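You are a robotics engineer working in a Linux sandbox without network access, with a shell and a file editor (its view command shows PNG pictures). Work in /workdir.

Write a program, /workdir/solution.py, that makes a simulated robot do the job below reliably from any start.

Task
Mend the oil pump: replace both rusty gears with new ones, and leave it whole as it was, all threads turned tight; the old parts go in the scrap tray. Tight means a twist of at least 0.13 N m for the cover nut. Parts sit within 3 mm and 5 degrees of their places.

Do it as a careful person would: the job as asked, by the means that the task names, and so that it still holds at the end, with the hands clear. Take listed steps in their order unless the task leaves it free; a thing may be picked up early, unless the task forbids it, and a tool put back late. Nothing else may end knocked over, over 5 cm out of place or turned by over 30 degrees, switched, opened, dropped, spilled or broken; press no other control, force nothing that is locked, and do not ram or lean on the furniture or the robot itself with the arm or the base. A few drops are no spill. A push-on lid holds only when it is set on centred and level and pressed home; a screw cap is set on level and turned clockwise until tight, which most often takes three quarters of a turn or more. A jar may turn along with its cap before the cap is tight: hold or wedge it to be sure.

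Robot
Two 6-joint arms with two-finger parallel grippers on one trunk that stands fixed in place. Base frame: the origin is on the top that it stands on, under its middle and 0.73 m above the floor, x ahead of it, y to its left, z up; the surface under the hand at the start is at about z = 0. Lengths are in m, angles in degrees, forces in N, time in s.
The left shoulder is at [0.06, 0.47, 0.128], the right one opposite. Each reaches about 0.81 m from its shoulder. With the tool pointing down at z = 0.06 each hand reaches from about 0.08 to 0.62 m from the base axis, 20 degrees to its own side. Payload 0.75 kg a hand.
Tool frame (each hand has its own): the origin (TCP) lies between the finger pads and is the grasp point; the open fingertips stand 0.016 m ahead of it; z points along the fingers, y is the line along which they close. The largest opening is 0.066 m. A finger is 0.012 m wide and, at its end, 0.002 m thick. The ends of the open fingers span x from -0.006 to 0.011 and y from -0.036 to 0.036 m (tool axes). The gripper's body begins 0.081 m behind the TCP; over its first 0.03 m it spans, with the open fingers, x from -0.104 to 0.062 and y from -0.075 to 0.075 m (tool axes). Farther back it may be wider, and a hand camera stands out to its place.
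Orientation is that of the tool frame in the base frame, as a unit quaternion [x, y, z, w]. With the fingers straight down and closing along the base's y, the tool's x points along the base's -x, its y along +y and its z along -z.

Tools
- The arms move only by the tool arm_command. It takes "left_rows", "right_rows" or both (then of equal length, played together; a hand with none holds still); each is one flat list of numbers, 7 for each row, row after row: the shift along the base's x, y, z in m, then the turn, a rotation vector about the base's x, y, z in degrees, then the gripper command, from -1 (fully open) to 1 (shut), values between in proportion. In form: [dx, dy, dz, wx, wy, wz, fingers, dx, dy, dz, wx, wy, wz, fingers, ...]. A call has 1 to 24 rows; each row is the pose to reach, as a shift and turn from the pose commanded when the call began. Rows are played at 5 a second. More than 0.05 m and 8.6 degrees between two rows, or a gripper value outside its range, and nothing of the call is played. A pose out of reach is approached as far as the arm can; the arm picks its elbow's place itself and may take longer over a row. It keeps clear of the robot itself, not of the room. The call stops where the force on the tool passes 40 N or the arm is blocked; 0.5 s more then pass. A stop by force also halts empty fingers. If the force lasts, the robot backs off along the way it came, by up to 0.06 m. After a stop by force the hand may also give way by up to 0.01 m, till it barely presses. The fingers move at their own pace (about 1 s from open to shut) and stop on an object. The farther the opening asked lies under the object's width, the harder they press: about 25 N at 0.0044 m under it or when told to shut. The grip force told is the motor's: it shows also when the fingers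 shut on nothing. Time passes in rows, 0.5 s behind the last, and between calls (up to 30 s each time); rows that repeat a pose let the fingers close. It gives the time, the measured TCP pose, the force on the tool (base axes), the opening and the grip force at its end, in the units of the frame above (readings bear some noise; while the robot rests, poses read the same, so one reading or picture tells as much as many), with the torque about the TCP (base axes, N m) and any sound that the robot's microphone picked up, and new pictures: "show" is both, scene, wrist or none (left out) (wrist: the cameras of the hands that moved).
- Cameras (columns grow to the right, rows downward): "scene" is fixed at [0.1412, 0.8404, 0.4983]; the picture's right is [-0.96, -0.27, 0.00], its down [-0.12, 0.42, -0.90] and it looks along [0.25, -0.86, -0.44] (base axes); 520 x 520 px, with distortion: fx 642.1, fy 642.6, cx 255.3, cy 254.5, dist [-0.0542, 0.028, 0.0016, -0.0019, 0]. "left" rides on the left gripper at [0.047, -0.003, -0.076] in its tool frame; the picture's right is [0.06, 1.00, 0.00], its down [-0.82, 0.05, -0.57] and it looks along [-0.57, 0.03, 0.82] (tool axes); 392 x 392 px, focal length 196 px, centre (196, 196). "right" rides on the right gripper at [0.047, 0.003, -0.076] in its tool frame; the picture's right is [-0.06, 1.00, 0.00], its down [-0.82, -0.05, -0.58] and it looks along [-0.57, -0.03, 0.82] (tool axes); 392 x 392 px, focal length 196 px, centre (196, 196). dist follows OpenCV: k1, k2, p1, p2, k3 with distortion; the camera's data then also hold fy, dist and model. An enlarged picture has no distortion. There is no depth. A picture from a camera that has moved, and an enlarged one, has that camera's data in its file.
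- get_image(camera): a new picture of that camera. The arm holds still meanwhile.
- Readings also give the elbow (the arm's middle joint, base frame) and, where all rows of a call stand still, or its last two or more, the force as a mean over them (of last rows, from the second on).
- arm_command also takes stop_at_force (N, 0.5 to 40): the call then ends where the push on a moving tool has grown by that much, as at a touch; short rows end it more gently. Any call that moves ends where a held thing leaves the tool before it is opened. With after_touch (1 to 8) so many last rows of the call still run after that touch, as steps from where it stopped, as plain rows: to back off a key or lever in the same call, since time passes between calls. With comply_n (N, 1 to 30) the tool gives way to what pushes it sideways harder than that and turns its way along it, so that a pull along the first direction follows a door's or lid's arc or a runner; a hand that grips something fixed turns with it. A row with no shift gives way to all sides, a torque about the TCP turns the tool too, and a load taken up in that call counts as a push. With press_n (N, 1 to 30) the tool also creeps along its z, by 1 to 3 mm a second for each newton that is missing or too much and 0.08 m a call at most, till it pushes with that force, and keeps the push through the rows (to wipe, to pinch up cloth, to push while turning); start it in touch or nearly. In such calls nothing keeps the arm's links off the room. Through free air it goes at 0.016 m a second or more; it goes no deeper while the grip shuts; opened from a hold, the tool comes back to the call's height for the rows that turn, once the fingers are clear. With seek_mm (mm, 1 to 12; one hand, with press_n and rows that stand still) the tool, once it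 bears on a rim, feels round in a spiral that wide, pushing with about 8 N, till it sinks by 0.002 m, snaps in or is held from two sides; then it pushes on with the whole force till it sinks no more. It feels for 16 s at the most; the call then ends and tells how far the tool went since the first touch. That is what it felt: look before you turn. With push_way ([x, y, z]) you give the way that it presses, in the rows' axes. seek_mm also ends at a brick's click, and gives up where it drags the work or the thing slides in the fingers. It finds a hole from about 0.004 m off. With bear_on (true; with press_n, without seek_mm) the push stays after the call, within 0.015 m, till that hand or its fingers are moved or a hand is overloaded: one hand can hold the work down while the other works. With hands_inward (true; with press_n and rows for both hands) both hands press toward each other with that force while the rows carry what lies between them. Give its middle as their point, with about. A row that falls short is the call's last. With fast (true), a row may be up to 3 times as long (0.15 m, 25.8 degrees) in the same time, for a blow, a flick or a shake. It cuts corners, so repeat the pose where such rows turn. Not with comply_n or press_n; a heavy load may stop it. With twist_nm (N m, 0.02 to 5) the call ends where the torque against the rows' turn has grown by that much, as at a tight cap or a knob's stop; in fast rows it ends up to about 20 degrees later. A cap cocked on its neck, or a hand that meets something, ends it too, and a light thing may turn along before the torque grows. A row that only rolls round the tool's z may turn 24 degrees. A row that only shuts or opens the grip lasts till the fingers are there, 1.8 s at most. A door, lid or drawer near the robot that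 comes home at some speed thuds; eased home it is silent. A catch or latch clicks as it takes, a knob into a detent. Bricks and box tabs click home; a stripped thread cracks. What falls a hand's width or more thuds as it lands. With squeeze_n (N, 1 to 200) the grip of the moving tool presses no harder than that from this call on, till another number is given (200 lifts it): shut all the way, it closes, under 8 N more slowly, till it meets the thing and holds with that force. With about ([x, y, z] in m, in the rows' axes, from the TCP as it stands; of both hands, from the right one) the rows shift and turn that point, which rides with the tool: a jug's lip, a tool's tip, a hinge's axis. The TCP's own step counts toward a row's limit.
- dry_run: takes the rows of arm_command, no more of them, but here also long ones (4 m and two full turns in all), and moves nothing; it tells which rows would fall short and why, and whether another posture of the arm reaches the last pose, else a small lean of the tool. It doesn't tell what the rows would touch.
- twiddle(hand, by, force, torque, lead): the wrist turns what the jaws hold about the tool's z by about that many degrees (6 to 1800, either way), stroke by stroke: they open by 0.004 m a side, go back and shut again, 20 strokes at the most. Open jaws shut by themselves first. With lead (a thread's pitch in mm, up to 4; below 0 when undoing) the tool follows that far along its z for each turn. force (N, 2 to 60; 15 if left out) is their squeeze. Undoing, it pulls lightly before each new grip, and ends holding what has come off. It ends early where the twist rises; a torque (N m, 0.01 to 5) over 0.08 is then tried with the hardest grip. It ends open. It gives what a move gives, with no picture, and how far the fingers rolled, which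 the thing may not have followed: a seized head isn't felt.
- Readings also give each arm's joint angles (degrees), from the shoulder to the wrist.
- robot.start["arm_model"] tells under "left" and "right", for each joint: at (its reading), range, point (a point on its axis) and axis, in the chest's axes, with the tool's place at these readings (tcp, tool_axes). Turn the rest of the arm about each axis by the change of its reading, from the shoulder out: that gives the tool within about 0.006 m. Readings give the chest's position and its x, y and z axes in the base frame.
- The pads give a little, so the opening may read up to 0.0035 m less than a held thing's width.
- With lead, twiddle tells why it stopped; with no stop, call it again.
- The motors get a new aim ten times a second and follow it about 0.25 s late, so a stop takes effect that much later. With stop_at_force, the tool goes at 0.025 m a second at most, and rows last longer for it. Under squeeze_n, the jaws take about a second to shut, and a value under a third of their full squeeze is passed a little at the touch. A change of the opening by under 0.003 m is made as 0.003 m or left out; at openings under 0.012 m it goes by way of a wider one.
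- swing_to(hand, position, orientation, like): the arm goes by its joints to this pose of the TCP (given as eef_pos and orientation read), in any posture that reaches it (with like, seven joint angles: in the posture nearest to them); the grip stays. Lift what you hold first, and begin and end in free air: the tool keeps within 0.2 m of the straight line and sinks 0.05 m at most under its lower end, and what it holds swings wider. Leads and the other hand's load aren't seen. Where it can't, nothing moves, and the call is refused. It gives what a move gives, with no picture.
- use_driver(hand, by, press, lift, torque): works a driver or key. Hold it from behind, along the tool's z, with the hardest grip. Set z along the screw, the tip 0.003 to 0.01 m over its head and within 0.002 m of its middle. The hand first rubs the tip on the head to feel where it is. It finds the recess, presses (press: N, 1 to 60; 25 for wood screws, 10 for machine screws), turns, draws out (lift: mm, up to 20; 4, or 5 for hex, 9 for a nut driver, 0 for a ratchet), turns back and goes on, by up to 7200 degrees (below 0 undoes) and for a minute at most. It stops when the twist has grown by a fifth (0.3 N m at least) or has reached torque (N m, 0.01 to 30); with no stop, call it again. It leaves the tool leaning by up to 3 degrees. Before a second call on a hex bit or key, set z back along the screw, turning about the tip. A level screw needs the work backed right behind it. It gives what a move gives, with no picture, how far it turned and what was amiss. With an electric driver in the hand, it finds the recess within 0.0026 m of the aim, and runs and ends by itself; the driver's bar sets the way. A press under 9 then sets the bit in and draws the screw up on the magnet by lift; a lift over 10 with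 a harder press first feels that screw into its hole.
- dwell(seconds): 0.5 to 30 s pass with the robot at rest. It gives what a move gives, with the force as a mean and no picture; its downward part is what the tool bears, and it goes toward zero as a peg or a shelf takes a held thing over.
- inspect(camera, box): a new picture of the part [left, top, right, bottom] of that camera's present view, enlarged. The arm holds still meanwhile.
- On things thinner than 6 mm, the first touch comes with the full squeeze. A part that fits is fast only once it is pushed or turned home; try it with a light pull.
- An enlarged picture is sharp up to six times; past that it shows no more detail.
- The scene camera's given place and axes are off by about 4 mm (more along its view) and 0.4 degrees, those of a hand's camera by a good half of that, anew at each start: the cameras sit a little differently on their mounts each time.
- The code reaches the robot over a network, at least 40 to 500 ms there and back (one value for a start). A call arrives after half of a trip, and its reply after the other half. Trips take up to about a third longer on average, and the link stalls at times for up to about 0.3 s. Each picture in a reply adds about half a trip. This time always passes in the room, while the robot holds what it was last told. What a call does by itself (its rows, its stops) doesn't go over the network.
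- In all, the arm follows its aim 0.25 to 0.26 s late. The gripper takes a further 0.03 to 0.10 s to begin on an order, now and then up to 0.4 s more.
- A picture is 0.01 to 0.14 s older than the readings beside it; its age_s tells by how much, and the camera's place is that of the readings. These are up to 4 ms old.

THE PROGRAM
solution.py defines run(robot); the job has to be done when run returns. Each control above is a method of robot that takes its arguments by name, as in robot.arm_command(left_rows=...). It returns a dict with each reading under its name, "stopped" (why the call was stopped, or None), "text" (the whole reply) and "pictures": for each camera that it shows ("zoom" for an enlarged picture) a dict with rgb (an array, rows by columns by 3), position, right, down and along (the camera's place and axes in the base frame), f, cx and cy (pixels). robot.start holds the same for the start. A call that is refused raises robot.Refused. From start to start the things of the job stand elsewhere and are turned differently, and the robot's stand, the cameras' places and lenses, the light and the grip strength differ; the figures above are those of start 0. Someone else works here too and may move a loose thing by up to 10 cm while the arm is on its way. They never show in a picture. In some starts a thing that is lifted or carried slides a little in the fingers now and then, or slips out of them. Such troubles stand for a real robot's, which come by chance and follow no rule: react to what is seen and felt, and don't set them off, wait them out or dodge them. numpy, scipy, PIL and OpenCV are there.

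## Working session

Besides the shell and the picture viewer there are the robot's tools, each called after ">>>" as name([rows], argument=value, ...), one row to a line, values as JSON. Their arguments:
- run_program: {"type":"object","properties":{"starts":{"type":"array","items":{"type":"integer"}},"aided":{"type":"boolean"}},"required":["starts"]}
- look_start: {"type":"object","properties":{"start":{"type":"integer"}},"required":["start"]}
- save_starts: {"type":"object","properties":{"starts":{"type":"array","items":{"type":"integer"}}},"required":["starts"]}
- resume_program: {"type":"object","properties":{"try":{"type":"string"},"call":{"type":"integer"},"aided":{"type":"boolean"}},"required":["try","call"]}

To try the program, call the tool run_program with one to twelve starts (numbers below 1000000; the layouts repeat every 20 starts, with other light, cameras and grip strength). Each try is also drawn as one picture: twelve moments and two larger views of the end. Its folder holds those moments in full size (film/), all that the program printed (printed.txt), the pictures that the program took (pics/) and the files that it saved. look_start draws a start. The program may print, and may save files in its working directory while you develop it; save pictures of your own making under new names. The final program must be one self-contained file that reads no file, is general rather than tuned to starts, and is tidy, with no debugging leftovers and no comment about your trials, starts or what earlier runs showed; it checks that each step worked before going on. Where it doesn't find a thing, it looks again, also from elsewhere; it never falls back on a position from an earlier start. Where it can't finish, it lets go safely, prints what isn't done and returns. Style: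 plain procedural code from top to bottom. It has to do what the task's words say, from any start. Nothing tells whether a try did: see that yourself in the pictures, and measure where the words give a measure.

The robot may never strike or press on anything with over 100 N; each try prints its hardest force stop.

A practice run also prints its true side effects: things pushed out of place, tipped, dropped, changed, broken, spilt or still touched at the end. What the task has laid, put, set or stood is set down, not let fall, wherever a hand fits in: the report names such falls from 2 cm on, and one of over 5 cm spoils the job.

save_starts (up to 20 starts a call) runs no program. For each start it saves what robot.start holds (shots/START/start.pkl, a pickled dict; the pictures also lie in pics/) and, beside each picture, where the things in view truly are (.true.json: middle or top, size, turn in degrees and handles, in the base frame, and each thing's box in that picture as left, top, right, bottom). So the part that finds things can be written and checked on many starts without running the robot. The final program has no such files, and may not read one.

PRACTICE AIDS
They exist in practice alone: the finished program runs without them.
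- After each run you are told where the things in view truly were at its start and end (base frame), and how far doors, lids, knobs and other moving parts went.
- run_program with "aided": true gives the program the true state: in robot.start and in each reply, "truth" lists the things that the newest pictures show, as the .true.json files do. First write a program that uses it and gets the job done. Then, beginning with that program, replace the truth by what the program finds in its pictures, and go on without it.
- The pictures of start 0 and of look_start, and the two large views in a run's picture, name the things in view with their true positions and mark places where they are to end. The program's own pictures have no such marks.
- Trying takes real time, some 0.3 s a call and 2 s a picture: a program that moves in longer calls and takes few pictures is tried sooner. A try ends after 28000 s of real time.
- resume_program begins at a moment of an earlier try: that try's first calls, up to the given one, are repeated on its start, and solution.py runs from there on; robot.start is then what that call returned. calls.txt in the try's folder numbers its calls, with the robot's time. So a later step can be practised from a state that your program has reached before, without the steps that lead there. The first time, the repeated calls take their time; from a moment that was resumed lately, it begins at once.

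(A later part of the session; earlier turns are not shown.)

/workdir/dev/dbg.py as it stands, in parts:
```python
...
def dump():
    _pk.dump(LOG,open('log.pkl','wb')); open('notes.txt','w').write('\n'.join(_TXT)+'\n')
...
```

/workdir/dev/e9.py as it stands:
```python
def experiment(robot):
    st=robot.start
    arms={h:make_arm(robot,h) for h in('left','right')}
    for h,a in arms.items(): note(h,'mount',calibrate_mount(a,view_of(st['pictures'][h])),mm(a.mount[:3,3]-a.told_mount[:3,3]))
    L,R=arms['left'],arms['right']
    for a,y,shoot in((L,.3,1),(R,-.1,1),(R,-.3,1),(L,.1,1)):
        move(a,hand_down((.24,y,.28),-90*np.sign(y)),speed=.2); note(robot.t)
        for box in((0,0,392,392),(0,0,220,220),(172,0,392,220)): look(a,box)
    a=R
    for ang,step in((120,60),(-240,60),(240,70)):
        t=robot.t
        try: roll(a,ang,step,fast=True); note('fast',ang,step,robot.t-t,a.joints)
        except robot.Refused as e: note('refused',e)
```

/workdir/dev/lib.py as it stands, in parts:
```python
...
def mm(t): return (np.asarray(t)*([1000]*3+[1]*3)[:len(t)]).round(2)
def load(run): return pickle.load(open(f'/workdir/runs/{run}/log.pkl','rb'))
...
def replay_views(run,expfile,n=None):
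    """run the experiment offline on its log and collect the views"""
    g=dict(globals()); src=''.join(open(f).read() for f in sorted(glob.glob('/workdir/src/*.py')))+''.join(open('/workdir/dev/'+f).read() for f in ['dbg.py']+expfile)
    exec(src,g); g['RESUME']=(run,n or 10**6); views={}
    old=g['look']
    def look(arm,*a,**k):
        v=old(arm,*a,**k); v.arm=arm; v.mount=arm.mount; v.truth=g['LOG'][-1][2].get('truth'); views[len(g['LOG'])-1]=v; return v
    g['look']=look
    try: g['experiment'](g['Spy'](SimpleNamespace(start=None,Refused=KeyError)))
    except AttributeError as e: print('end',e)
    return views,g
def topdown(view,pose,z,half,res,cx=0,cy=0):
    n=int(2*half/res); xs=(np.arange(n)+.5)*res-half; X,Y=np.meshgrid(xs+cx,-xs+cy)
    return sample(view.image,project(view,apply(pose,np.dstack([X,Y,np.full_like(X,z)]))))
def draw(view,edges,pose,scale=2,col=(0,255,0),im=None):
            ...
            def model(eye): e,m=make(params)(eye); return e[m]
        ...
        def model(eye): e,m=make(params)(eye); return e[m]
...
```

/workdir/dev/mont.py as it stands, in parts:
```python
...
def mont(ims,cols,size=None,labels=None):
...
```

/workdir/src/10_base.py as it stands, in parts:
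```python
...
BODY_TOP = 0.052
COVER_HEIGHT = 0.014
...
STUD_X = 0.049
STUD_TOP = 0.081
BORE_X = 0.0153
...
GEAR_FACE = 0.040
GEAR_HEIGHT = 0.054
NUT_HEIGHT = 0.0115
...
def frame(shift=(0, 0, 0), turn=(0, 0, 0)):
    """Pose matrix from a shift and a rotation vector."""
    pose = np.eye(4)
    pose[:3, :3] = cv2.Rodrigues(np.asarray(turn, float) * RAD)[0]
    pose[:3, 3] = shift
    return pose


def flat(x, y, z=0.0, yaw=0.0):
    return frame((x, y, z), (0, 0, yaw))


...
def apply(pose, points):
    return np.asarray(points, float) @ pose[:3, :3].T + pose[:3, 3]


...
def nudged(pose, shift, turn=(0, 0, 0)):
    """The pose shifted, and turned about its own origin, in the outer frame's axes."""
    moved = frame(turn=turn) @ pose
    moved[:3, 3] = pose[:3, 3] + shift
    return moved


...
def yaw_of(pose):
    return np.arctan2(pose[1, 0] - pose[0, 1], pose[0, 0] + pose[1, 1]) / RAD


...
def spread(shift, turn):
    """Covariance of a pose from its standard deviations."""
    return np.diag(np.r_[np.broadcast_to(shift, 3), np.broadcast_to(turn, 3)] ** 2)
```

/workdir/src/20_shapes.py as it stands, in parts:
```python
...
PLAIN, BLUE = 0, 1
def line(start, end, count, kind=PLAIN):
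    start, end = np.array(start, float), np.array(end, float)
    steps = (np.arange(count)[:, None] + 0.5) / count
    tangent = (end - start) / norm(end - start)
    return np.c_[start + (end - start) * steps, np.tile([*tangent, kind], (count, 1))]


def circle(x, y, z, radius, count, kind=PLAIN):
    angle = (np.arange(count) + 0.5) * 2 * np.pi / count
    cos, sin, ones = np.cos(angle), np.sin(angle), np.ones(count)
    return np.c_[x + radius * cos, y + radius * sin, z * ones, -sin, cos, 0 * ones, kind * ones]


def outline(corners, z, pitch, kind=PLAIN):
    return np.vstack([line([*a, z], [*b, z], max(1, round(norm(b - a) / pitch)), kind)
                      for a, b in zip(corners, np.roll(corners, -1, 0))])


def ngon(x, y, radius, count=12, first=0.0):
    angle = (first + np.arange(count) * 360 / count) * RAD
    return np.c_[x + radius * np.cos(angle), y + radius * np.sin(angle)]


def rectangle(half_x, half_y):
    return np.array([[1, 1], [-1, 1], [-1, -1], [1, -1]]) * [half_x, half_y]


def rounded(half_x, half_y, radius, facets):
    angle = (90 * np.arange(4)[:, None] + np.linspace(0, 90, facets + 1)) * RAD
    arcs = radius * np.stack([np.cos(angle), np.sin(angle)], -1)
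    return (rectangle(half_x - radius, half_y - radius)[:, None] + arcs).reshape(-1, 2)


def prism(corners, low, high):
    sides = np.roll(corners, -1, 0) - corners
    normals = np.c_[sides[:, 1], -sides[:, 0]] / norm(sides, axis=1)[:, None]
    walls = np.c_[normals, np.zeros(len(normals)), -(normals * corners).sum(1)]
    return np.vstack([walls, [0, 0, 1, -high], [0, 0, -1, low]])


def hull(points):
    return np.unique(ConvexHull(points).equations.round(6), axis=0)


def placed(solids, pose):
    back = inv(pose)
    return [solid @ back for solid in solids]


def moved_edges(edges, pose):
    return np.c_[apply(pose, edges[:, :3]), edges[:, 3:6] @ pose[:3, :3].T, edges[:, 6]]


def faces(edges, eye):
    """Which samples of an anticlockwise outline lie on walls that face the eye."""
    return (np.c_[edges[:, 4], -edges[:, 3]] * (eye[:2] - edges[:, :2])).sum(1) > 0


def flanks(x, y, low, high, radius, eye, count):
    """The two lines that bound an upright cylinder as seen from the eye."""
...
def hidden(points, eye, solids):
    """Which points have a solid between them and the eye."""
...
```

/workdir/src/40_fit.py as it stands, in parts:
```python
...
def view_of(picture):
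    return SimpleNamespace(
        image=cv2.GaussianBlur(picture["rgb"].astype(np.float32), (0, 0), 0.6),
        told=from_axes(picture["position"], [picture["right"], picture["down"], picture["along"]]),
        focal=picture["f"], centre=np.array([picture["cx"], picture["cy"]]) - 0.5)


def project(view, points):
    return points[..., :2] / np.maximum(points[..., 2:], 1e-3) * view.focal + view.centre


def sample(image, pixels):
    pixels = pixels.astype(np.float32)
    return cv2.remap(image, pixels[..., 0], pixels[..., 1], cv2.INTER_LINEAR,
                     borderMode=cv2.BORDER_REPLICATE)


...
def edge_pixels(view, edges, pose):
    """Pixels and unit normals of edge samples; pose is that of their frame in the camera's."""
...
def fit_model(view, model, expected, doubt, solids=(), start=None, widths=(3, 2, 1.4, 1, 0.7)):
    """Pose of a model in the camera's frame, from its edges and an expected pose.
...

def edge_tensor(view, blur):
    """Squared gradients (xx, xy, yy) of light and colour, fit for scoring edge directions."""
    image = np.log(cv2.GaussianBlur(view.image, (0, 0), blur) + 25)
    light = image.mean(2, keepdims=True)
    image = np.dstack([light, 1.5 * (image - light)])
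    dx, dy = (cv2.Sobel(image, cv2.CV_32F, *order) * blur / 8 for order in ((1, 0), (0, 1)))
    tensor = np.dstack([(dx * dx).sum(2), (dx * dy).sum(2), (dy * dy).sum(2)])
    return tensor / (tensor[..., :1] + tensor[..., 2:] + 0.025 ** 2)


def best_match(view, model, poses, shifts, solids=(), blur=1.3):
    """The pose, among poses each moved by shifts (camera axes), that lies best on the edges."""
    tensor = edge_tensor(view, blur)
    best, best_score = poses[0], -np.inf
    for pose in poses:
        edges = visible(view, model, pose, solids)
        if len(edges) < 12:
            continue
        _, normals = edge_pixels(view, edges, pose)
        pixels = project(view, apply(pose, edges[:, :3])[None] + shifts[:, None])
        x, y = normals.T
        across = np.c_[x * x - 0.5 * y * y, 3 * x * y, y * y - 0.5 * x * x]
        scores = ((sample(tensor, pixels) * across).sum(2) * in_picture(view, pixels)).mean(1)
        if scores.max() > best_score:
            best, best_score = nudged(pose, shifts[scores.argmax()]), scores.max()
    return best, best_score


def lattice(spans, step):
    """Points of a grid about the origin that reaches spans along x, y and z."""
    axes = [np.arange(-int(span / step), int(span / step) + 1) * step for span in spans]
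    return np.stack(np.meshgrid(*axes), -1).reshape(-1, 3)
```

>>> run_program(starts=[20,21,22,23,24,25,26,27,28,29,30,31], aided=true)

```text
start 20: the program ran to its end; ended at 26 s after 19 calls; force stops 0; side effects: none; picture: runs/013_start20/film.png
truly, at the start (base frame, m): bright gear middle [0.249, -0.365, 0.027], turned -69.0 degrees; bright gear middle [0.396, -0.014, 0.027], turned -167.0 degrees; pump cover middle [0.284, 0.031, 0.059], turned -100.0 degrees; cover nut middle [0.293, 0.079, 0.072], turned -100.0 degrees; cover nut middle [0.275, -0.017, 0.072], turned -100.0 degrees; rusty gear middle [0.287, 0.046, 0.039], turned -100.0 degrees; rusty gear middle [0.281, 0.016, 0.039], turned -82.0 degrees; w scrap top [0.353, 0.293, 0.004], turned -100.0 degrees; gear board middle [0.258, -0.218, 0.01], turned -100.0 degrees; scrap tray middle [0.353, 0.293, 0.018], turned -100.0 degrees; leaflet middle [0.555, 0.039, 0.133], turned -101.0 degrees
truly, at the end (base frame, m): bright gear middle [0.249, -0.365, 0.027], turned -69.0 degrees; bright gear middle [0.396, -0.014, 0.027], turned -167.0 degrees; pump cover middle [0.284, 0.031, 0.059], turned -100.0 degrees; cover nut middle [0.293, 0.079, 0.072], turned -100.0 degrees; cover nut middle [0.275, -0.017, 0.072], turned -100.0 degrees; rusty gear middle [0.287, 0.046, 0.039], turned -100.0 degrees; rusty gear middle [0.281, 0.016, 0.039], turned -82.0 degrees; w scrap top [0.353, 0.293, 0.004], turned -100.0 degrees; gear board middle [0.258, -0.218, 0.01], turned -100.0 degrees; scrap tray middle [0.353, 0.293, 0.018], turned -100.0 degrees; leaflet middle [0.555, 0.039, 0.133], turned -101.0 degrees

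start 21: the program ran to its end; ended at 21 s after 19 calls; force stops 0; side effects: none; picture: runs/013_start21/film.png
truly, at the start (base frame, m): bright gear middle [0.421, -0.295, 0.027], turned 32.0 degrees; bright gear middle [0.238, -0.122, 0.027], turned 173.0 degrees; pump cover middle [0.221, 0.013, 0.059], turned -87.0 degrees; cover nut middle [0.219, 0.062, 0.072], turned -87.0 degrees; cover nut middle [0.224, -0.036, 0.072], turned -87.0 degrees; rusty gear middle [0.22, 0.028, 0.039], turned -87.0 degrees; rusty gear middle [0.222, -0.002, 0.039], turned -69.0 degrees; w scrap top [0.228, 0.284, 0.004], turned -87.0 degrees; leaflet middle [0.465, 0.149, 0.133], turned -79.0 degrees; gear board middle [0.253, -0.236, 0.01], turned -87.0 degrees; scrap tray middle [0.228, 0.284, 0.018], turned -87.0 degrees
truly, at the end (base frame, m): bright gear middle [0.421, -0.295, 0.027], turned 32.0 degrees; bright gear middle [0.238, -0.122, 0.027], turned 173.0 degrees; pump cover middle [0.221, 0.013, 0.059], turned -87.0 degrees; cover nut middle [0.219, 0.062, 0.072], turned -87.0 degrees; cover nut middle [0.224, -0.036, 0.072], turned -87.0 degrees; rusty gear middle [0.22, 0.028, 0.039], turned -87.0 degrees; rusty gear middle [0.222, -0.002, 0.039], turned -69.0 degrees; w scrap top [0.228, 0.284, 0.004], turned -87.0 degrees; gear board middle [0.253, -0.236, 0.01], turned -87.0 degrees; leaflet middle [0.465, 0.149, 0.133], turned -79.0 degrees; scrap tray middle [0.228, 0.284, 0.018], turned -87.0 degrees

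start 22: the simulator could not run this start; take another

start 23: the program ran to its end; ended at 16 s after 19 calls; force stops 0; side effects: none; picture: runs/013_start23/film.png
truly, at the start (base frame, m): bright gear middle [0.226, -0.163, 0.027], turned -169.0 degrees; bright gear middle [0.173, -0.262, 0.027], turned -69.0 degrees; pump cover middle [0.274, -0.036, 0.059], turned -98.0 degrees; cover nut middle [0.281, 0.013, 0.072], turned -98.0 degrees; cover nut middle [0.267, -0.084, 0.072], turned -98.0 degrees; rusty gear middle [0.276, -0.02, 0.039], turned -98.0 degrees; rusty gear middle [0.272, -0.051, 0.039], turned -80.0 degrees; w scrap top [0.331, 0.229, 0.004], turned -98.0 degrees; leaflet middle [0.511, -0.043, 0.133], turned -89.0 degrees; scrap tray middle [0.331, 0.229, 0.018], turned -98.0 degrees; gear board middle [0.259, -0.286, 0.01], turned -98.0 degrees
truly, at the end (base frame, m): bright gear middle [0.226, -0.163, 0.027], turned -169.0 degrees; bright gear middle [0.173, -0.262, 0.027], turned -69.0 degrees; pump cover middle [0.274, -0.036, 0.059], turned -98.0 degrees; cover nut middle [0.281, 0.013, 0.072], turned -98.0 degrees; cover nut middle [0.267, -0.084, 0.072], turned -98.0 degrees; rusty gear middle [0.276, -0.02, 0.039], turned -98.0 degrees; rusty gear middle [0.272, -0.051, 0.039], turned -80.0 degrees; w scrap top [0.331, 0.229, 0.004], turned -98.0 degrees; gear board middle [0.259, -0.286, 0.01], turned -98.0 degrees; scrap tray middle [0.331, 0.229, 0.018], turned -98.0 degrees; leaflet middle [0.511, -0.043, 0.133], turned -89.0 degrees

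start 24: the program ran to its end; ended at 23 s after 19 calls; force stops 0; side effects: none; picture: runs/013_start24/film.png
truly, at the start (base frame, m): bright gear middle [0.113, -0.098, 0.027], turned -50.0 degrees; bright gear middle [0.297, -0.187, 0.027], turned -170.0 degrees; pump cover middle [0.271, -0.061, 0.059], turned -82.0 degrees; cover nut middle [0.264, -0.013, 0.072], turned -82.0 degrees; cover nut middle [0.278, -0.11, 0.072], turned -82.0 degrees; rusty gear middle [0.269, -0.046, 0.039], turned -82.0 degrees; rusty gear middle [0.273, -0.076, 0.039], turned -64.0 degrees; w scrap top [0.253, 0.209, 0.004], turned -82.0 degrees; gear board middle [0.326, -0.306, 0.01], turned -82.0 degrees; scrap tray middle [0.253, 0.209, 0.018], turned -82.0 degrees; leaflet middle [0.572, -0.121, 0.133], turned -83.0 degrees
truly, at the end (base frame, m): bright gear middle [0.113, -0.098, 0.027], turned -50.0 degrees; bright gear middle [0.297, -0.187, 0.027], turned -170.0 degrees; pump cover middle [0.271, -0.061, 0.059], turned -82.0 degrees; cover nut middle [0.264, -0.013, 0.072], turned -82.0 degrees; cover nut middle [0.278, -0.11, 0.072], turned -82.0 degrees; rusty gear middle [0.269, -0.046, 0.039], turned -82.0 degrees; rusty gear middle [0.273, -0.076, 0.039], turned -64.0 degrees; w scrap top [0.253, 0.209, 0.004], turned -82.0 degrees; gear board middle [0.326, -0.306, 0.01], turned -82.0 degrees; scrap tray middle [0.253, 0.209, 0.018], turned -82.0 degrees; leaflet middle [0.572, -0.121, 0.133], turned -83.0 degrees

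start 25: the program ran to its end; ended at 19 s after 19 calls; force stops 0; side effects: none; picture: runs/013_start25/film.png
truly, at the start (base frame, m): bright gear middle [0.268, 0.075, 0.027], turned -73.0 degrees; bright gear middle [0.179, -0.101, 0.027], turned -146.0 degrees; pump cover middle [0.298, -0.063, 0.059], turned -91.0 degrees; cover nut middle [0.299, -0.014, 0.072], turned -91.0 degrees; cover nut middle [0.298, -0.112, 0.072], turned -91.0 degrees; rusty gear middle [0.298, -0.048, 0.039], turned -91.0 degrees; rusty gear middle [0.298, -0.079, 0.039], turned -73.0 degrees; w scrap top [0.321, 0.206, 0.004], turned -91.0 degrees; scrap tray middle [0.321, 0.206, 0.018], turned -91.0 degrees; gear board middle [0.316, -0.314, 0.01], turned -91.0 degrees; leaflet middle [0.543, -0.066, 0.133], turned -104.0 degrees
truly, at the end (base frame, m): bright gear middle [0.268, 0.075, 0.027], turned -73.0 degrees; bright gear middle [0.179, -0.101, 0.027], turned -146.0 degrees; pump cover middle [0.298, -0.063, 0.059], turned -91.0 degrees; cover nut middle [0.299, -0.014, 0.072], turned -91.0 degrees; cover nut middle [0.298, -0.112, 0.072], turned -91.0 degrees; rusty gear middle [0.298, -0.048, 0.039], turned -91.0 degrees; rusty gear middle [0.298, -0.079, 0.039], turned -73.0 degrees; w scrap top [0.321, 0.206, 0.004], turned -91.0 degrees; gear board middle [0.316, -0.314, 0.01], turned -91.0 degrees; scrap tray middle [0.321, 0.206, 0.018], turned -91.0 degrees; leaflet middle [0.543, -0.066, 0.133], turned -104.0 degrees

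start 26: the program ran to its end; ended at 16 s after 19 calls; force stops 0; side effects: none; picture: runs/013_start26/film.png
truly, at the start (base frame, m): bright gear middle [0.035, -0.332, 0.027], turned 18.0 degrees; bright gear middle [0.11, -0.205, 0.027], turned 106.0 degrees; pump cover middle [0.201, -0.109, 0.059], turned -98.0 degrees; cover nut middle [0.208, -0.06, 0.072], turned -98.0 degrees; cover nut middle [0.195, -0.157, 0.072], turned -98.0 degrees; gear board middle [0.188, -0.359, 0.01], turned -98.0 degrees; scrap tray middle [0.257, 0.156, 0.018], turned -98.0 degrees; leaflet middle [0.512, -0.049, 0.133], turned -96.0 degrees
truly, at the end (base frame, m): bright gear middle [0.035, -0.332, 0.027], turned 18.0 degrees; bright gear middle [0.11, -0.205, 0.027], turned 106.0 degrees; pump cover middle [0.201, -0.109, 0.059], turned -98.0 degrees; cover nut middle [0.208, -0.06, 0.072], turned -98.0 degrees; cover nut middle [0.195, -0.157, 0.072], turned -98.0 degrees; w scrap top [0.257, 0.156, 0.004], turned -98.0 degrees; scrap tray middle [0.257, 0.156, 0.018], turned -98.0 degrees; gear board middle [0.188, -0.359, 0.01], turned -98.0 degrees; leaflet middle [0.512, -0.049, 0.133], turned -96.0 degrees

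start 27: the program ran to its end; ended at 18 s after 19 calls; force stops 0; side effects: none; picture: runs/013_start27/film.png
truly, at the start (base frame, m): bright gear middle [0.435, -0.172, 0.027], turned -80.0 degrees; bright gear middle [0.261, -0.362, 0.027], turned 76.0 degrees; pump cover middle [0.227, -0.002, 0.059], turned -81.0 degrees; cover nut middle [0.219, 0.046, 0.072], turned -81.0 degrees; cover nut middle [0.235, -0.051, 0.072], turned -81.0 degrees; rusty gear middle [0.225, 0.013, 0.039], turned -81.0 degrees; rusty gear middle [0.23, -0.017, 0.039], turned -63.0 degrees; w scrap top [0.204, 0.267, 0.004], turned -81.0 degrees; gear board middle [0.287, -0.246, 0.01], turned -81.0 degrees; leaflet middle [0.49, 0.153, 0.133], turned -96.0 degrees; scrap tray middle [0.204, 0.267, 0.018], turned -81.0 degrees
truly, at the end (base frame, m): bright gear middle [0.435, -0.172, 0.027], turned -80.0 degrees; bright gear middle [0.261, -0.362, 0.027], turned 76.0 degrees; pump cover middle [0.227, -0.002, 0.059], turned -81.0 degrees; cover nut middle [0.219, 0.046, 0.072], turned -81.0 degrees; cover nut middle [0.235, -0.051, 0.072], turned -81.0 degrees; rusty gear middle [0.225, 0.013, 0.039], turned -81.0 degrees; rusty gear middle [0.23, -0.017, 0.039], turned -63.0 degrees; w scrap top [0.204, 0.267, 0.004], turned -81.0 degrees; gear board middle [0.287, -0.246, 0.01], turned -81.0 degrees; scrap tray middle [0.204, 0.267, 0.018], turned -81.0 degrees; leaflet middle [0.49, 0.153, 0.133], turned -96.0 degrees

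start 28: the program ran to its end; ended at 18 s after 19 calls; force stops 0; side effects: none; picture: runs/013_start28/film.png
truly, at the start (base frame, m): bright gear middle [0.23, -0.162, 0.027], turned 143.0 degrees; bright gear middle [0.034, -0.145, 0.027], turned 112.0 degrees; pump cover middle [0.162, -0.04, 0.059], turned -79.0 degrees; cover nut middle [0.153, 0.008, 0.072], turned -79.0 degrees; cover nut middle [0.172, -0.088, 0.072], turned -79.0 degrees; rusty gear middle [0.159, -0.025, 0.039], turned -79.0 degrees; rusty gear middle [0.165, -0.055, 0.039], turned -61.0 degrees; w scrap top [0.129, 0.229, 0.004], turned -79.0 degrees; leaflet middle [0.413, -0.042, 0.133], turned -92.0 degrees; gear board middle [0.231, -0.281, 0.01], turned -79.0 degrees; scrap tray middle [0.129, 0.229, 0.018], turned -79.0 degrees
truly, at the end (base frame, m): bright gear middle [0.23, -0.162, 0.027], turned 143.0 degrees; bright gear middle [0.034, -0.145, 0.027], turned 112.0 degrees; pump cover middle [0.162, -0.04, 0.059], turned -79.0 degrees; cover nut middle [0.153, 0.008, 0.072], turned -79.0 degrees; cover nut middle [0.172, -0.088, 0.072], turned -79.0 degrees; rusty gear middle [0.159, -0.025, 0.039], turned -79.0 degrees; rusty gear middle [0.165, -0.055, 0.039], turned -61.0 degrees; w scrap top [0.129, 0.229, 0.004], turned -79.0 degrees; gear board middle [0.231, -0.281, 0.01], turned -79.0 degrees; leaflet middle [0.413, -0.042, 0.133], turned -92.0 degrees; scrap tray middle [0.129, 0.229, 0.018], turned -79.0 degrees

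start 29: the program ran to its end; ended at 18 s after 19 calls; force stops 0; side effects: none; picture: runs/013_start29/film.png
truly, at the start (base frame, m): bright gear middle [0.221, -0.072, 0.027], turned -10.0 degrees; bright gear middle [0.055, -0.302, 0.027], turned -167.0 degrees; pump cover middle [0.254, 0.025, 0.059], turned -104.0 degrees; cover nut middle [0.266, 0.073, 0.072], turned -104.0 degrees; cover nut middle [0.242, -0.022, 0.072], turned -104.0 degrees; rusty gear middle [0.258, 0.04, 0.039], turned -104.0 degrees; rusty gear middle [0.25, 0.011, 0.039], turned -86.0 degrees; w scrap top [0.338, 0.283, 0.004], turned -104.0 degrees; leaflet middle [0.532, -0.097, 0.133], turned -118.0 degrees; gear board middle [0.213, -0.222, 0.01], turned -104.0 degrees; scrap tray middle [0.338, 0.283, 0.018], turned -104.0 degrees
truly, at the end (base frame, m): bright gear middle [0.221, -0.072, 0.027], turned -10.0 degrees; bright gear middle [0.055, -0.302, 0.027], turned -167.0 degrees; pump cover middle [0.254, 0.025, 0.059], turned -104.0 degrees; cover nut middle [0.266, 0.073, 0.072], turned -104.0 degrees; cover nut middle [0.242, -0.022, 0.072], turned -104.0 degrees; rusty gear middle [0.258, 0.04, 0.039], turned -104.0 degrees; rusty gear middle [0.25, 0.011, 0.039], turned -86.0 degrees; w scrap top [0.338, 0.283, 0.004], turned -104.0 degrees; gear board middle [0.213, -0.222, 0.01], turned -104.0 degrees; scrap tray middle [0.338, 0.283, 0.018], turned -104.0 degrees; leaflet middle [0.532, -0.097, 0.133], turned -118.0 degrees

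start 30: the program ran to its end; ended at 16 s after 19 calls; force stops 0; side effects: none; picture: runs/013_start30/film.png
truly, at the start (base frame, m): bright gear middle [0.142, -0.356, 0.027], turned -48.0 degrees; bright gear middle [0.183, -0.204, 0.027], turned -119.0 degrees; pump cover middle [0.209, -0.062, 0.059], turned -89.0 degrees; cover nut middle [0.208, -0.013, 0.072], turned -89.0 degrees; cover nut middle [0.21, -0.111, 0.072], turned -89.0 degrees; rusty gear middle [0.209, -0.047, 0.039], turned -89.0 degrees; rusty gear middle [0.21, -0.078, 0.039], turned -71.0 degrees; w scrap top [0.222, 0.208, 0.004], turned -89.0 degrees; gear board middle [0.236, -0.312, 0.01], turned -89.0 degrees; leaflet middle [0.476, -0.164, 0.133], turned -103.0 degrees; scrap tray middle [0.222, 0.208, 0.018], turned -89.0 degrees
truly, at the end (base frame, m): bright gear middle [0.142, -0.356, 0.027], turned -48.0 degrees; bright gear middle [0.183, -0.204, 0.027], turned -119.0 degrees; pump cover middle [0.209, -0.062, 0.059], turned -89.0 degrees; cover nut middle [0.208, -0.013, 0.072], turned -89.0 degrees; cover nut middle [0.21, -0.111, 0.072], turned -89.0 degrees; rusty gear middle [0.209, -0.047, 0.039], turned -89.0 degrees; rusty gear middle [0.21, -0.078, 0.039], turned -71.0 degrees; w scrap top [0.222, 0.208, 0.004], turned -89.0 degrees; gear board middle [0.236, -0.312, 0.01], turned -89.0 degrees; scrap tray middle [0.222, 0.208, 0.018], turned -89.0 degrees; leaflet middle [0.476, -0.164, 0.133], turned -103.0 degrees

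start 31: the program ran to its end; ended at 21 s after 19 calls; force stops 0; side effects: none; picture: runs/013_start31/film.png
truly, at the start (base frame, m): bright gear middle [0.221, -0.242, 0.027], turned -145.0 degrees; bright gear middle [0.337, -0.302, 0.027], turned 148.0 degrees; pump cover middle [0.159, -0.027, 0.059], turned -99.0 degrees; cover nut middle [0.166, 0.022, 0.072], turned -99.0 degrees; cover nut middle [0.151, -0.075, 0.072], turned -99.0 degrees; w scrap top [0.219, 0.237, 0.004], turned -99.0 degrees; leaflet middle [0.436, 0.0, 0.133], turned -112.0 degrees; scrap tray middle [0.219, 0.237, 0.018], turned -99.0 degrees; gear board middle [0.141, -0.277, 0.01], turned -99.0 degrees
truly, at the end (base frame, m): bright gear middle [0.221, -0.242, 0.027], turned -145.0 degrees; bright gear middle [0.337, -0.302, 0.027], turned 148.0 degrees; pump cover middle [0.159, -0.027, 0.059], turned -99.0 degrees; cover nut middle [0.166, 0.022, 0.072], turned -99.0 degrees; cover nut middle [0.151, -0.075, 0.072], turned -99.0 degrees; w scrap top [0.219, 0.237, 0.004], turned -99.0 degrees; leaflet middle [0.436, 0.0, 0.133], turned -112.0 degrees; gear board middle [0.141, -0.277, 0.01], turned -99.0 degrees; scrap tray middle [0.219, 0.237, 0.018], turned -99.0 degrees
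```

```bash
cd /workdir; cat runs/013_start20/notes.txt; grep -h mount runs/013*/notes.txt | awk '{print $3}' | sort | head -3; grep -l STOP runs/013*/notes.txt
```

```text
left mount 0.8452248949469379 [ 2.23 -0.35 -0.56]
right mount 0.8549197954500882 [-0.54  2.79  2.61]
5.2
12.3
17.3
22.5
refused row 2 steps farther than a row can; nothing moved
refused row 2 steps farther than a row can; nothing moved
refused row 2 steps farther than a row can; nothing moved
0.8097883540871463
0.8101966727034069
0.8266999155859422
```

```bash
cd /workdir/dev; python3 - <<'E'
from lib import *
ims=[]
for s in (20,26,28):
    L=load(f'013_start{s}'); idx=[i for i,l in enumerate(L) if l[0]=='inspect'][::3]
    ims+=[L[i][2]['pictures']['zoom']['rgb'][...,::-1] for i in idx]
cv2.imwrite('../tmp/a.png',mont(ims,4))
E
```

```text
(no output)
```

View /workdir/tmp/a.png

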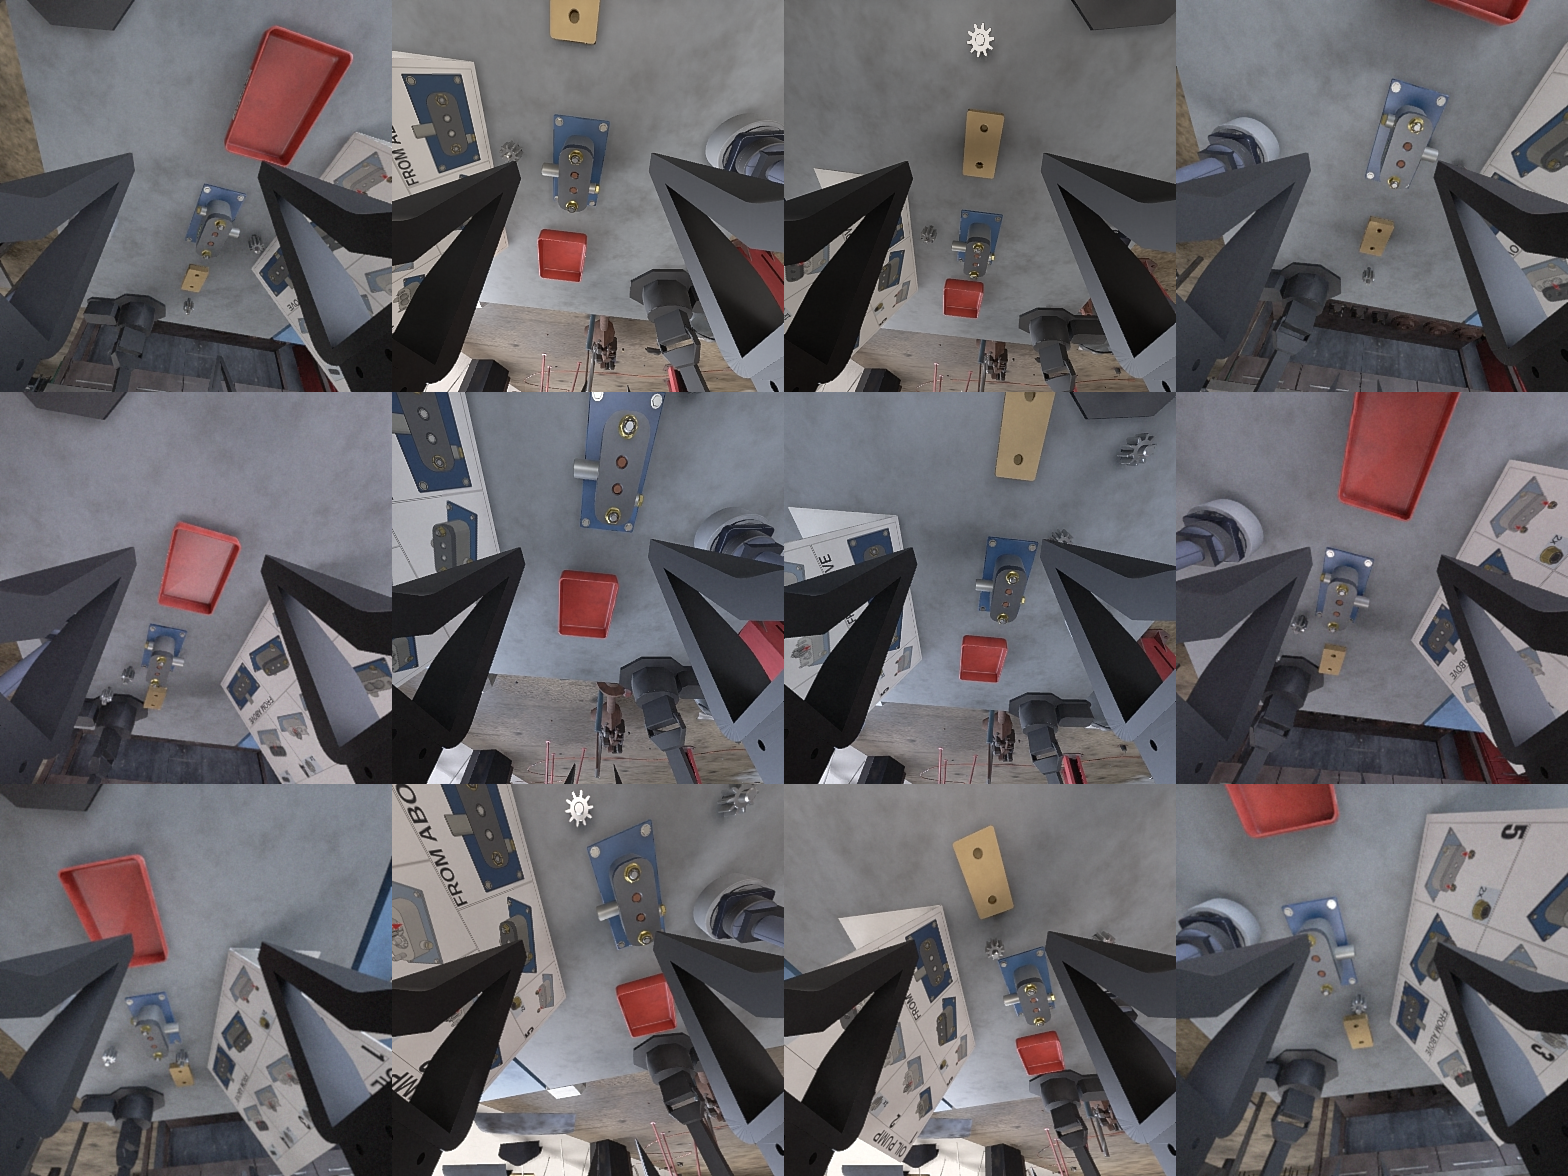

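```bash
cd /workdir && cat > src/30_models.py <<'E'


# ---------------------------------------------------------------- models of the things
# A model gives the edge samples that can be seen from an eye point, in the thing's own frame.

BODY = rounded(0.0631, 0.0272, 0.020, 5)
PLATE = rectangle(0.0923, 0.0482)
BOLTS = rectangle(0.0823, 0.0382)
HEXAGON = ngon(0, 0, 0.0098, 6, 30)
TRAY_RIM = rounded(0.085, 0.060, 0.012, 3)
TOOTH = np.array([[11, -1.33], [13.8, -1.37], [17, -0.8], [17, 0.8], [13.8, 1.37], [11, 1.33]]) / 1000
TEETH = [flat(0, 0, 0, 36 * k) for k in range(10)]
GEAR_RIM = np.vstack([TOOTH @ tooth[:2, :2].T for tooth in TEETH])
FINGER_LINES = np.array([[[7.31, 0.01, 16.43], [-1.63, -0.09, 16.2]],
                         [[-1.93, -0.11, 15.91], [-24.03, 6.07, -44.46]],
                         [[7.57, 2.36, 16.2], [15.9, 20.21, -25.0]],
                         [[1.32, 1.89, -1.8], [-10.47, 5.07, -34.51]]]) / 1000
FINGER_CORNERS = np.array([[8.5, -1, 17], [-3, -1, 17], [8.5, 3, 17], [-3, 3, 17],
                           [-31, 6, -60], [-31, 45, -60], [24, 45, -60], [24, 6, -60]]) / 1000

STUD_SOLIDS = [prism(ngon(x, 0, 0.005), 0, STUD_TOP) for x in (STUD_X, -STUD_X)]
PUMP_SOLIDS = [prism(BODY, 0, BODY_TOP - 0.001), *STUD_SOLIDS,
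               *[prism(ngon(*bolt, 0.005), 0, 0.012) for bolt in BOLTS],
               prism(rectangle(0.011, 0.014) + (0, 0.042), 0.018, 0.042),
               prism(rectangle(0.009, 0.009) + (-0.025, -0.036), 0.018, 0.040)]
COVER_SOLIDS = [prism(BODY, 0, COVER_HEIGHT)]
NUT_SOLIDS = [prism(HEXAGON, 0, 0.010), prism(ngon(0, 0, 0.0078), 0, NUT_HEIGHT)]
GEAR_SOLIDS = [prism(ngon(0, 0, 0.006), 0, 0.053), prism(ngon(0, 0, 0.0112, 20), 0.013, 0.039),
               *[prism(rectangle(0.0168, 0.0014), 0.014, 0.039) @ tooth for tooth in TEETH[:5]]]


def finger_edges(width):
    edges = np.vstack([line(a + 0.12 * (b - a), b - 0.08 * (b - a), count)
                       for (a, b), count in zip(FINGER_LINES, (6, 30, 24, 12))])
    edges[:, 1] += width / 2
    return np.vstack([edges, edges * [1, -1, 1, 1, -1, 1, 1]])


def finger_solids(width):
    return [hull((FINGER_CORNERS + [0, width / 2, 0]) * [1, side, 1]) for side in (1, -1)]


def unhidden(edges, eye, solids):
    return edges[~hidden(edges[:, :3], eye, solids)]


PLATE_FOOT, PLATE_RIM = (outline(PLATE, z, 0.0045, BLUE) for z in (0.0004, 0.0052))
BODY_FOOT = outline(BODY, 0.0056, 0.004, BLUE)
PUMP_MARKS = np.vstack([outline(BODY, BODY_TOP, 0.0035),
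                        *[circle(*bolt, 0.0075, 0.00725, 16, BLUE) for bolt in BOLTS],
                        *[circle(x, 0, STUD_TOP, 0.0038, 16) for x in (STUD_X, -STUD_X)]])
BORE_RIMS = np.vstack([rim[rim[:, 0] * x > 0.002 * BORE_X] for x in (BORE_X, -BORE_X)
                       for rim in [circle(x, 0, 0.0514, 0.01815, 48)]])
COVER_FOOT = outline(BODY, 0, 0.004)
COVER_MARKS = np.vstack([outline(rounded(0.0633, 0.02735, 0.0203, 5), COVER_HEIGHT, 0.003),
                         *[circle(side * x, 0, z, radius, 18) for side in (1, -1) for x, z, radius in (
                             (BORE_X, COVER_HEIGHT, 0.00775), (BORE_X, 0.0127, 0.00625),
                             (STUD_X, COVER_HEIGHT, 0.00685), (STUD_X, 0.0127, 0.00535))]])
NUT_MARKS = np.vstack([circle(0, 0, NUT_HEIGHT, 0.00787, 28), circle(0, 0, NUT_HEIGHT, 0.00566, 20),
                       circle(0, 0, 0.0012, 0.01078, 32), outline(HEXAGON, 0.0109, 0.0025),
                       *[line([*corner, 0.004], [*corner, 0.0095], 3) for corner in HEXAGON]])
GEAR_MARKS = np.vstack([outline(GEAR_RIM, GEAR_FACE, 0.002), circle(0, 0, GEAR_HEIGHT, 0.0046, 18),
                        circle(0, 0, 0.0526, 0.006, 18), circle(0, 0, GEAR_FACE, 0.006, 18),
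                        *[moved_edges(line([0.018, y, 0.015], [0.018, y, 0.037], 5), tooth)
                          for tooth in TEETH for y in (0.00075, -0.00075)]])


def pump_edges(eye):
    return unhidden(np.vstack([PLATE_FOOT[faces(PLATE_FOOT, eye)], PLATE_RIM[~faces(PLATE_RIM, eye)],
                               BODY_FOOT[faces(BODY_FOOT, eye)], PUMP_MARKS]), eye, PUMP_SOLIDS)


def open_pump_edges(eye):
    return np.vstack([pump_edges(eye), unhidden(BORE_RIMS, eye, STUD_SOLIDS)])


def closed_pump_edges(eye):
    lid = flat(0, 0, BODY_TOP)
    top = moved_edges(COVER_MARKS[np.abs(np.abs(COVER_MARKS[:, 0]) - STUD_X) ** 2
                                  + COVER_MARKS[:, 1] ** 2 > 0.008 ** 2], lid)
    return np.vstack([unhidden(pump_edges(eye), eye, placed(COVER_SOLIDS, lid)),
                      unhidden(top, eye, STUD_SOLIDS)])


def cover_edges(eye):
    return np.vstack([COVER_MARKS, COVER_FOOT[faces(COVER_FOOT, eye)]])


def nut_edges(eye):
    return unhidden(NUT_MARKS, eye, NUT_SOLIDS)


def gear_edges(eye):
    stub = flanks(0, 0, 0.041, 0.052, 0.006, eye, 6)
    return unhidden(np.vstack([GEAR_MARKS, stub]), eye, GEAR_SOLIDS)


def tray_edges(eye):
    return outline(TRAY_RIM, TRAY_HEIGHT, 0.005)
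E
sed -i 's/^STUD_TOP = .*/STUD_TOP = 0.0808/; s/^NUT_HEIGHT = .*/NUT_HEIGHT = 0.0119/; s/^TRAY_FLOOR = .*/TRAY_FLOOR = 0.004\nTRAY_HEIGHT = 0.035/' src/10_base.py
python3 - <<'E'
s=open('/workdir/src/40_fit.py').read()
i=s.index('def edge_tensor'); j=s.index('def lattice')
s=s[:i]+'''def edge_tensor(view, blur):
    """Squared gradients (xx, xy, yy) of light and colour, fit for scoring edge directions."""
    if blur not in view.tensors:
        image = np.log(cv2.GaussianBlur(view.image, (0, 0), blur) + 25)
        light = image.mean(2, keepdims=True)
        image = np.dstack([light, 1.5 * (image - light)])
        dx, dy = (cv2.Sobel(image, cv2.CV_32F, *order) * blur / 8 for order in ((1, 0), (0, 1)))
        tensor = np.dstack([(dx * dx).sum(2), (dx * dy).sum(2), (dy * dy).sum(2)])
        tensor /= tensor[..., :1] + tensor[..., 2:] + SOFT ** 2
        view.tensors[blur] = tensor * view.clear[..., None]
    return view.tensors[blur]
SOFT=.025

def best_match(view, model, poses, shifts, solids=(), blur=1.3, most=150):
    """The pose, among poses each moved by shifts (camera axes), that lies best on the edges."""
    tensor = edge_tensor(view, blur)
    best, best_score = poses[0], 0.0
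    for pose in poses:
        edges = model(inv(pose)[:3, 3])
        edges = edges[~hidden(apply(pose, edges[:, :3]), np.zeros(3), solids)]
        if len(edges) < 12:
            continue
        edges = edges[np.linspace(0, len(edges) - 1, min(most, len(edges))).astype(int)]
        x, y = edge_pixels(view, edges, pose)[1].T
        across = np.c_[x * x - y * y, 4 * x * y, y * y - x * x].astype(np.float32)
        points = apply(pose, edges[:, :3]).astype(np.float32)[None] + shifts.astype(np.float32)[:, None]
        scores = sample(tensor, project(view, points)).reshape(len(shifts), -1) @ across.ravel() / len(edges)
        if scores.max() > best_score:
            best, best_score = nudged(pose, shifts[scores.argmax()]), scores.max()
    return best, best_score


'''+s[j:]
s=s.replace('''    return SimpleNamespace(
        image=cv2.GaussianBlur(picture["rgb"].astype(np.float32), (0, 0), 0.6),''','''    image = cv2.GaussianBlur(picture["rgb"].astype(np.float32), (0, 0), 0.6)
    return SimpleNamespace(
        image=image, clear=np.pad(np.ones((len(image) - 4,) * 2, np.uint8), 2), tensors={},''')
s=s.replace('''centre=np.array([picture["cx"], picture["cy"]]) - 0.5)''','''centre=np.float32([picture["cx"], picture["cy"]]) - 0.5)''').replace('focal=picture["f"]','focal=float(picture["f"])')
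open('/workdir/src/40_fit.py','w').write(s)
s=open('/workdir/src/60_look.py').read()
s=s.replace('''    return view


def calibrate''','''    for side in (1, -1):
        corners = apply(inv(arm.mount), (FINGER_CORNERS + [0, arm.width / 2, 0]) * [1, side, 1])
        cv2.fillConvexPoly(view.clear, cv2.convexHull(project(view, corners).astype(np.int32)), 0)
    view.joints = arm.joints
    return view


def search(view, model, poses, centre, span, step, blur):
    """The best match on each tile of the table around centre, as (score, pose), best first."""
    back, tile = inv(view.pose), 32 * step
    shifts = lattice([tile / 2, tile / 2, 0], step) @ back[:3, :3].T
    hits = []
    for middle in lattice([span + tile / 2, span + tile / 2, 0], tile) + (*centre, 0):
        pixel = project(view, apply(back, middle))
        if (np.abs(pixel / len(view.image) - 0.5) < 0.6).all():
            pose, score = best_match(view, model, [back @ flat(*middle) @ pose for pose in poses], shifts,
                                     blur=blur, most=100)
            hits.append((score, view.pose @ pose))
    return sorted(hits, key=lambda hit: -hit[0])


def calibrate''')
open('/workdir/src/60_look.py','w').write(s)
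E
cd dev; cat > d1.py <<'E'
from lib import *
import time
A={}
for s in (20,21,23,24,25,26,27,28,29,30,31):
    V,g=replay_views(f'013_start{s}',['e9.py'],19)
    T={}
    for l in g['LOG']:
        for t in l[2].get('truth',[]):
            if 'centre' in t: T[(t['name'],tuple(t['centre']))]=t
    for v in V.values(): v.arm.robot=None
    A[s]=(list(V.values()),list(T.values()))
pickle.dump(A,open('../tmp/surv.pkl','wb'))
E
python3 d1.py; cat > d2.py <<'E'
from lib import *
import time
A=pickle.load(open('../tmp/surv.pkl','rb'))
for s,(V,T) in A.items():
    cv=[t for t in T if t['name']=='pump cover'][0]; out=f'{s} '
    for v in (V[3],V[9]):
        t0=time.time(); H=search(v,closed_pump_edges,[flat(0,0,0,y) for y in range(-120,-59,6)],(.24,0),.2,.004,1.5)
        good=[(round(h[0],2),mm(h[1][:2,3]-cv['centre'][:2]).round(),round(yaw_of(h[1])-cv['yaw'])) for h in H if norm(h[1][:2,3]-cv['centre'][:2])<.06]
        bad=[round(h[0],2) for h in H if norm(h[1][:2,3]-cv['centre'][:2])>=.06]
        out+=f'{good[:1]} bad {bad[0]:.2f} t {time.time()-t0:.1f} | '
    print(out.replace('np.float32','').replace('array',''))
E
python3 d2.py
```

```text
end 'types.SimpleNamespace' object has no attribute 'arm_command'
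end 'types.SimpleNamespace' object has no attribute 'arm_command'
end 'types.SimpleNamespace' object has no attribute 'arm_command'
end 'types.SimpleNamespace' object has no attribute 'arm_command'
end 'types.SimpleNamespace' object has no attribute 'arm_command'
end 'types.SimpleNamespace' object has no attribute 'arm_command'
end 'types.SimpleNamespace' object has no attribute 'arm_command'
end 'types.SimpleNamespace' object has no attribute 'arm_command'
end 'types.SimpleNamespace' object has no attribute 'arm_command'
end 'types.SimpleNamespace' object has no attribute 'arm_command'
end 'types.SimpleNamespace' object has no attribute 'arm_command'
20 [((0.58), ([-16.,  -7.]), -2)] bad 0.29 t 1.2 | [((0.6), ([16., -7.]), -2)] bad 0.34 t 1.2 | 
21 [((0.57), ([-9.,  3.]), -3)] bad 0.30 t 1.2 | [((0.51), ([23.,  7.]), 3)] bad 0.32 t 1.2 | 
23 [((0.64), ([ 2., 12.]), -4)] bad 0.29 t 1.3 | [((0.56), ([ -6., -12.]), -4)] bad 0.39 t 1.2 | 
24 [((0.59), ([1., 9.]), -8)] bad 0.32 t 1.2 | [((0.59), ([ 1., -3.]), -2)] bad 0.38 t 1.2 | 
25 [((0.61), ([-6., -5.]), -5)] bad 0.26 t 1.1 | [((0.52), ([-14.,  -1.]), 1)] bad 0.32 t 1.2 | 
26 [((0.58), ([ -1., -11.]), -4)] bad 0.25 t 1.2 | [((0.6), ([-17.,   5.]), -4)] bad 0.32 t 1.3 | 
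27 [((0.57), ([-7.,  6.]), -9)] bad 0.33 t 1.2 | [((0.53), ([13., 10.]), -3)] bad 0.30 t 1.1 | 
28 [((0.62), ([  6., -24.]), 7)] bad 0.32 t 1.2 | [((0.57), ([-2., 12.]), 1)] bad 0.35 t 1.2 | 
29 [((0.57), ([-2.,  7.]), -4)] bad 0.28 t 1.2 | [((0.58), ([10.,  3.]), -4)] bad 0.36 t 1.1 | 
30 [((0.53), ([23., -6.]), 5)] bad 0.26 t 1.2 | [((0.51), ([ -5., -10.]), -1)] bad 0.38 t 1.2 | 
31 [((0.59), ([ 1., -5.]), 3)] bad 0.33 t 1.2 | [((0.36), ([-23., -17.]), -3)] bad 0.36 t 1.3 | 
```

```bash
cd /workdir/dev; cat > d3.py <<'E'
from lib import *
import time,lib
A=pickle.load(open('../tmp/surv.pkl','rb'))
blur,step=float(sys.argv[1]),float(sys.argv[2]); lib.SOFT=float(sys.argv[3]); keys=[int(x) for x in sys.argv[4:]] or list(A)
for s in keys:
    V,T=A[s]; G=[t['centre'][:2] for t in T if t['name']=='bright gear']; hits=[]; t0=time.time()
    for k in (4,5,7,8,10,11):
        v=V[k]
        H=search(v,gear_edges,[flat(0,0,0,y) for y in (0,9,18,27)],(.24,-.1),.3,step,blur)
        for sc,p in H[:3]:
            f=fit_model(v,gear_edges,inv(v.pose)@p,spread([.003,.003,.008],[3,3,8]),v.fingers,widths=(1.4,1,.7))[2]
            hits.append((sc,f,p,k))
    out=f'{s} '
    for g in G: out+=' '.join(f'{h[3]}:{h[0]:.2f}/{h[1]:.2f}' for h in hits if norm(h[2][:2,3]-g)<.04)+' | '
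    bad=sorted([h for h in hits if min(norm(h[2][:2,3]-g) for g in G)>=.04],key=lambda h:-h[0])
    print(out,'BAD',' '.join(f'{h[0]:.2f}/{h[1]:.2f}' for h in bad[:3]),f't {time.time()-t0:.0f}',flush=True)
E
(python3 d3.py 0.9 .0012 .025 20 21 23 24 25 26 > ../tmp/o1 &  python3 d3.py 0.9 .0012 .025 27 28 29 30 31 > ../tmp/o2; wait); cat ../tmp/o1 ../tmp/o2
```

```text
20 7:0.46/0.80 8:0.41/0.79 |  |  BAD 0.29/0.34 0.25/0.38 0.25/0.34 t 15
21 7:0.27/0.54 | 4:0.37/0.70 5:0.35/0.71 7:0.34/0.61 7:0.17/0.44 8:0.35/0.62 8:0.18/0.35 10:0.48/0.77 11:0.44/0.76 |  BAD 0.27/0.32 0.25/0.22 0.25/0.38 t 15
23 4:0.37/0.79 4:0.31/0.76 5:0.33/0.79 5:0.33/0.79 7:0.40/0.75 8:0.42/0.77 | 8:0.32/0.61 |  BAD 0.27/0.30 0.26/0.49 0.26/0.36 t 15
24 5:0.30/0.56 8:0.30/0.65 10:0.32/0.70 | 4:0.35/0.67 7:0.30/0.65 |  BAD 0.30/0.23 0.29/0.26 0.25/0.35 t 15
25 5:0.28/0.64 10:0.37/0.71 10:0.36/0.71 11:0.36/0.70 11:0.35/0.70 | 8:0.37/0.72 8:0.33/0.72 8:0.22/0.70 10:0.33/0.64 |  BAD 0.30/0.40 0.29/0.37 0.29/0.39 t 15
26 8:0.38/0.67 |  |  BAD 0.30/0.31 0.29/0.32 0.29/0.36 t 16
27 4:0.31/0.65 | 7:0.42/0.78 7:0.38/0.78 8:0.40/0.78 8:0.35/0.78 |  BAD 0.29/0.29 0.25/0.32 0.25/0.35 t 16
28 4:0.45/0.78 4:0.28/0.27 5:0.46/0.78 5:0.28/0.28 7:0.30/0.70 8:0.33/0.73 |  |  BAD 0.28/0.36 0.26/0.37 0.25/0.37 t 15
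29 4:0.23/0.26 5:0.29/0.73 5:0.24/0.25 5:0.23/0.25 8:0.18/0.76 10:0.39/0.69 11:0.38/0.67 | 8:0.34/0.65 |  BAD 0.30/0.27 0.29/0.27 0.28/0.38 t 15
30 8:0.34/0.70 | 8:0.42/0.70 |  BAD 0.28/0.30 0.26/0.38 0.24/0.25 t 16
31 8:0.31/0.63 8:0.29/0.63 | 7:0.27/0.64 |  BAD 0.30/0.37 0.30/0.49 0.26/0.35 t 16
```

```bash
cd /workdir/dev; cat > d4.py <<'E'
from lib import *
A=pickle.load(open('../tmp/surv.pkl','rb')); ims=[]
for s in (20,25,26,28,29,31):
    V,T=A[s]; v=V[3]; e=edge_tensor(v,1.3); e=e[...,0]+e[...,2]
    im=np.clip(v.image[...,::-1],0,255).astype(np.uint8); im[e>.15]=(0,255,255); im[e>.3]=(0,0,255); im[v.clear==0]//=3; ims.append(im)
    t=[t for t in T if t['name']=='scrap tray'][0]
    for k in(0,9):
        v=V[k]; H=search(v,tray_edges,[flat(0,0,0,y) for y in range(-120,-59,6)],(.24,.25),.2,.004,1.5)
        p,c,f=fit_model(v,tray_edges,inv(v.pose)@H[0][1],spread([.01,.01,.005],[2,2,5]),v.fingers)
        print(s,k,[round(float(h[0]),2) for h in H[:4]],mm(H[0][1][:2,3]-t['centre'][:2]),round(f,2))
cv2.imwrite('../tmp/a.png',mont(ims,3))
E
python3 d4.py
```

```text
20 0 [0.86, 0.56, 0.37, 0.36] [15.  1.] 0.85
20 9 [0.4, 0.36, 0.3, 0.29] [  59. -191.] 0.43
25 0 [0.83, 0.82, 0.58, 0.56] [-17.  -4.] 0.84
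25 9 [0.49, 0.39, 0.39, 0.33] [-17.  -4.] 0.85
26 0 [0.96, 0.66, 0.4, 0.35] [-9. -2.] 0.86
26 9 [0.68, 0.34, 0.32, 0.27] [ 3. -2.] 0.86
28 0 [0.75, 0.36, 0.33, 0.3] [-5.  5.] 0.83
28 9 [0.37, 0.34, 0.34, 0.31] [ 119. -235.] 0.42
29 0 [0.89, 0.52, 0.36, 0.35] [10.  3.] 0.85
29 9 [0.34, 0.24, 0.23, 0.23] [ -62. -249.] 0.47
31 0 [0.84, 0.41, 0.41, 0.37] [-11. -23.] 0.86
31 9 [0.46, 0.36, 0.33, 0.33] [ 161. -223.] 0.63
```

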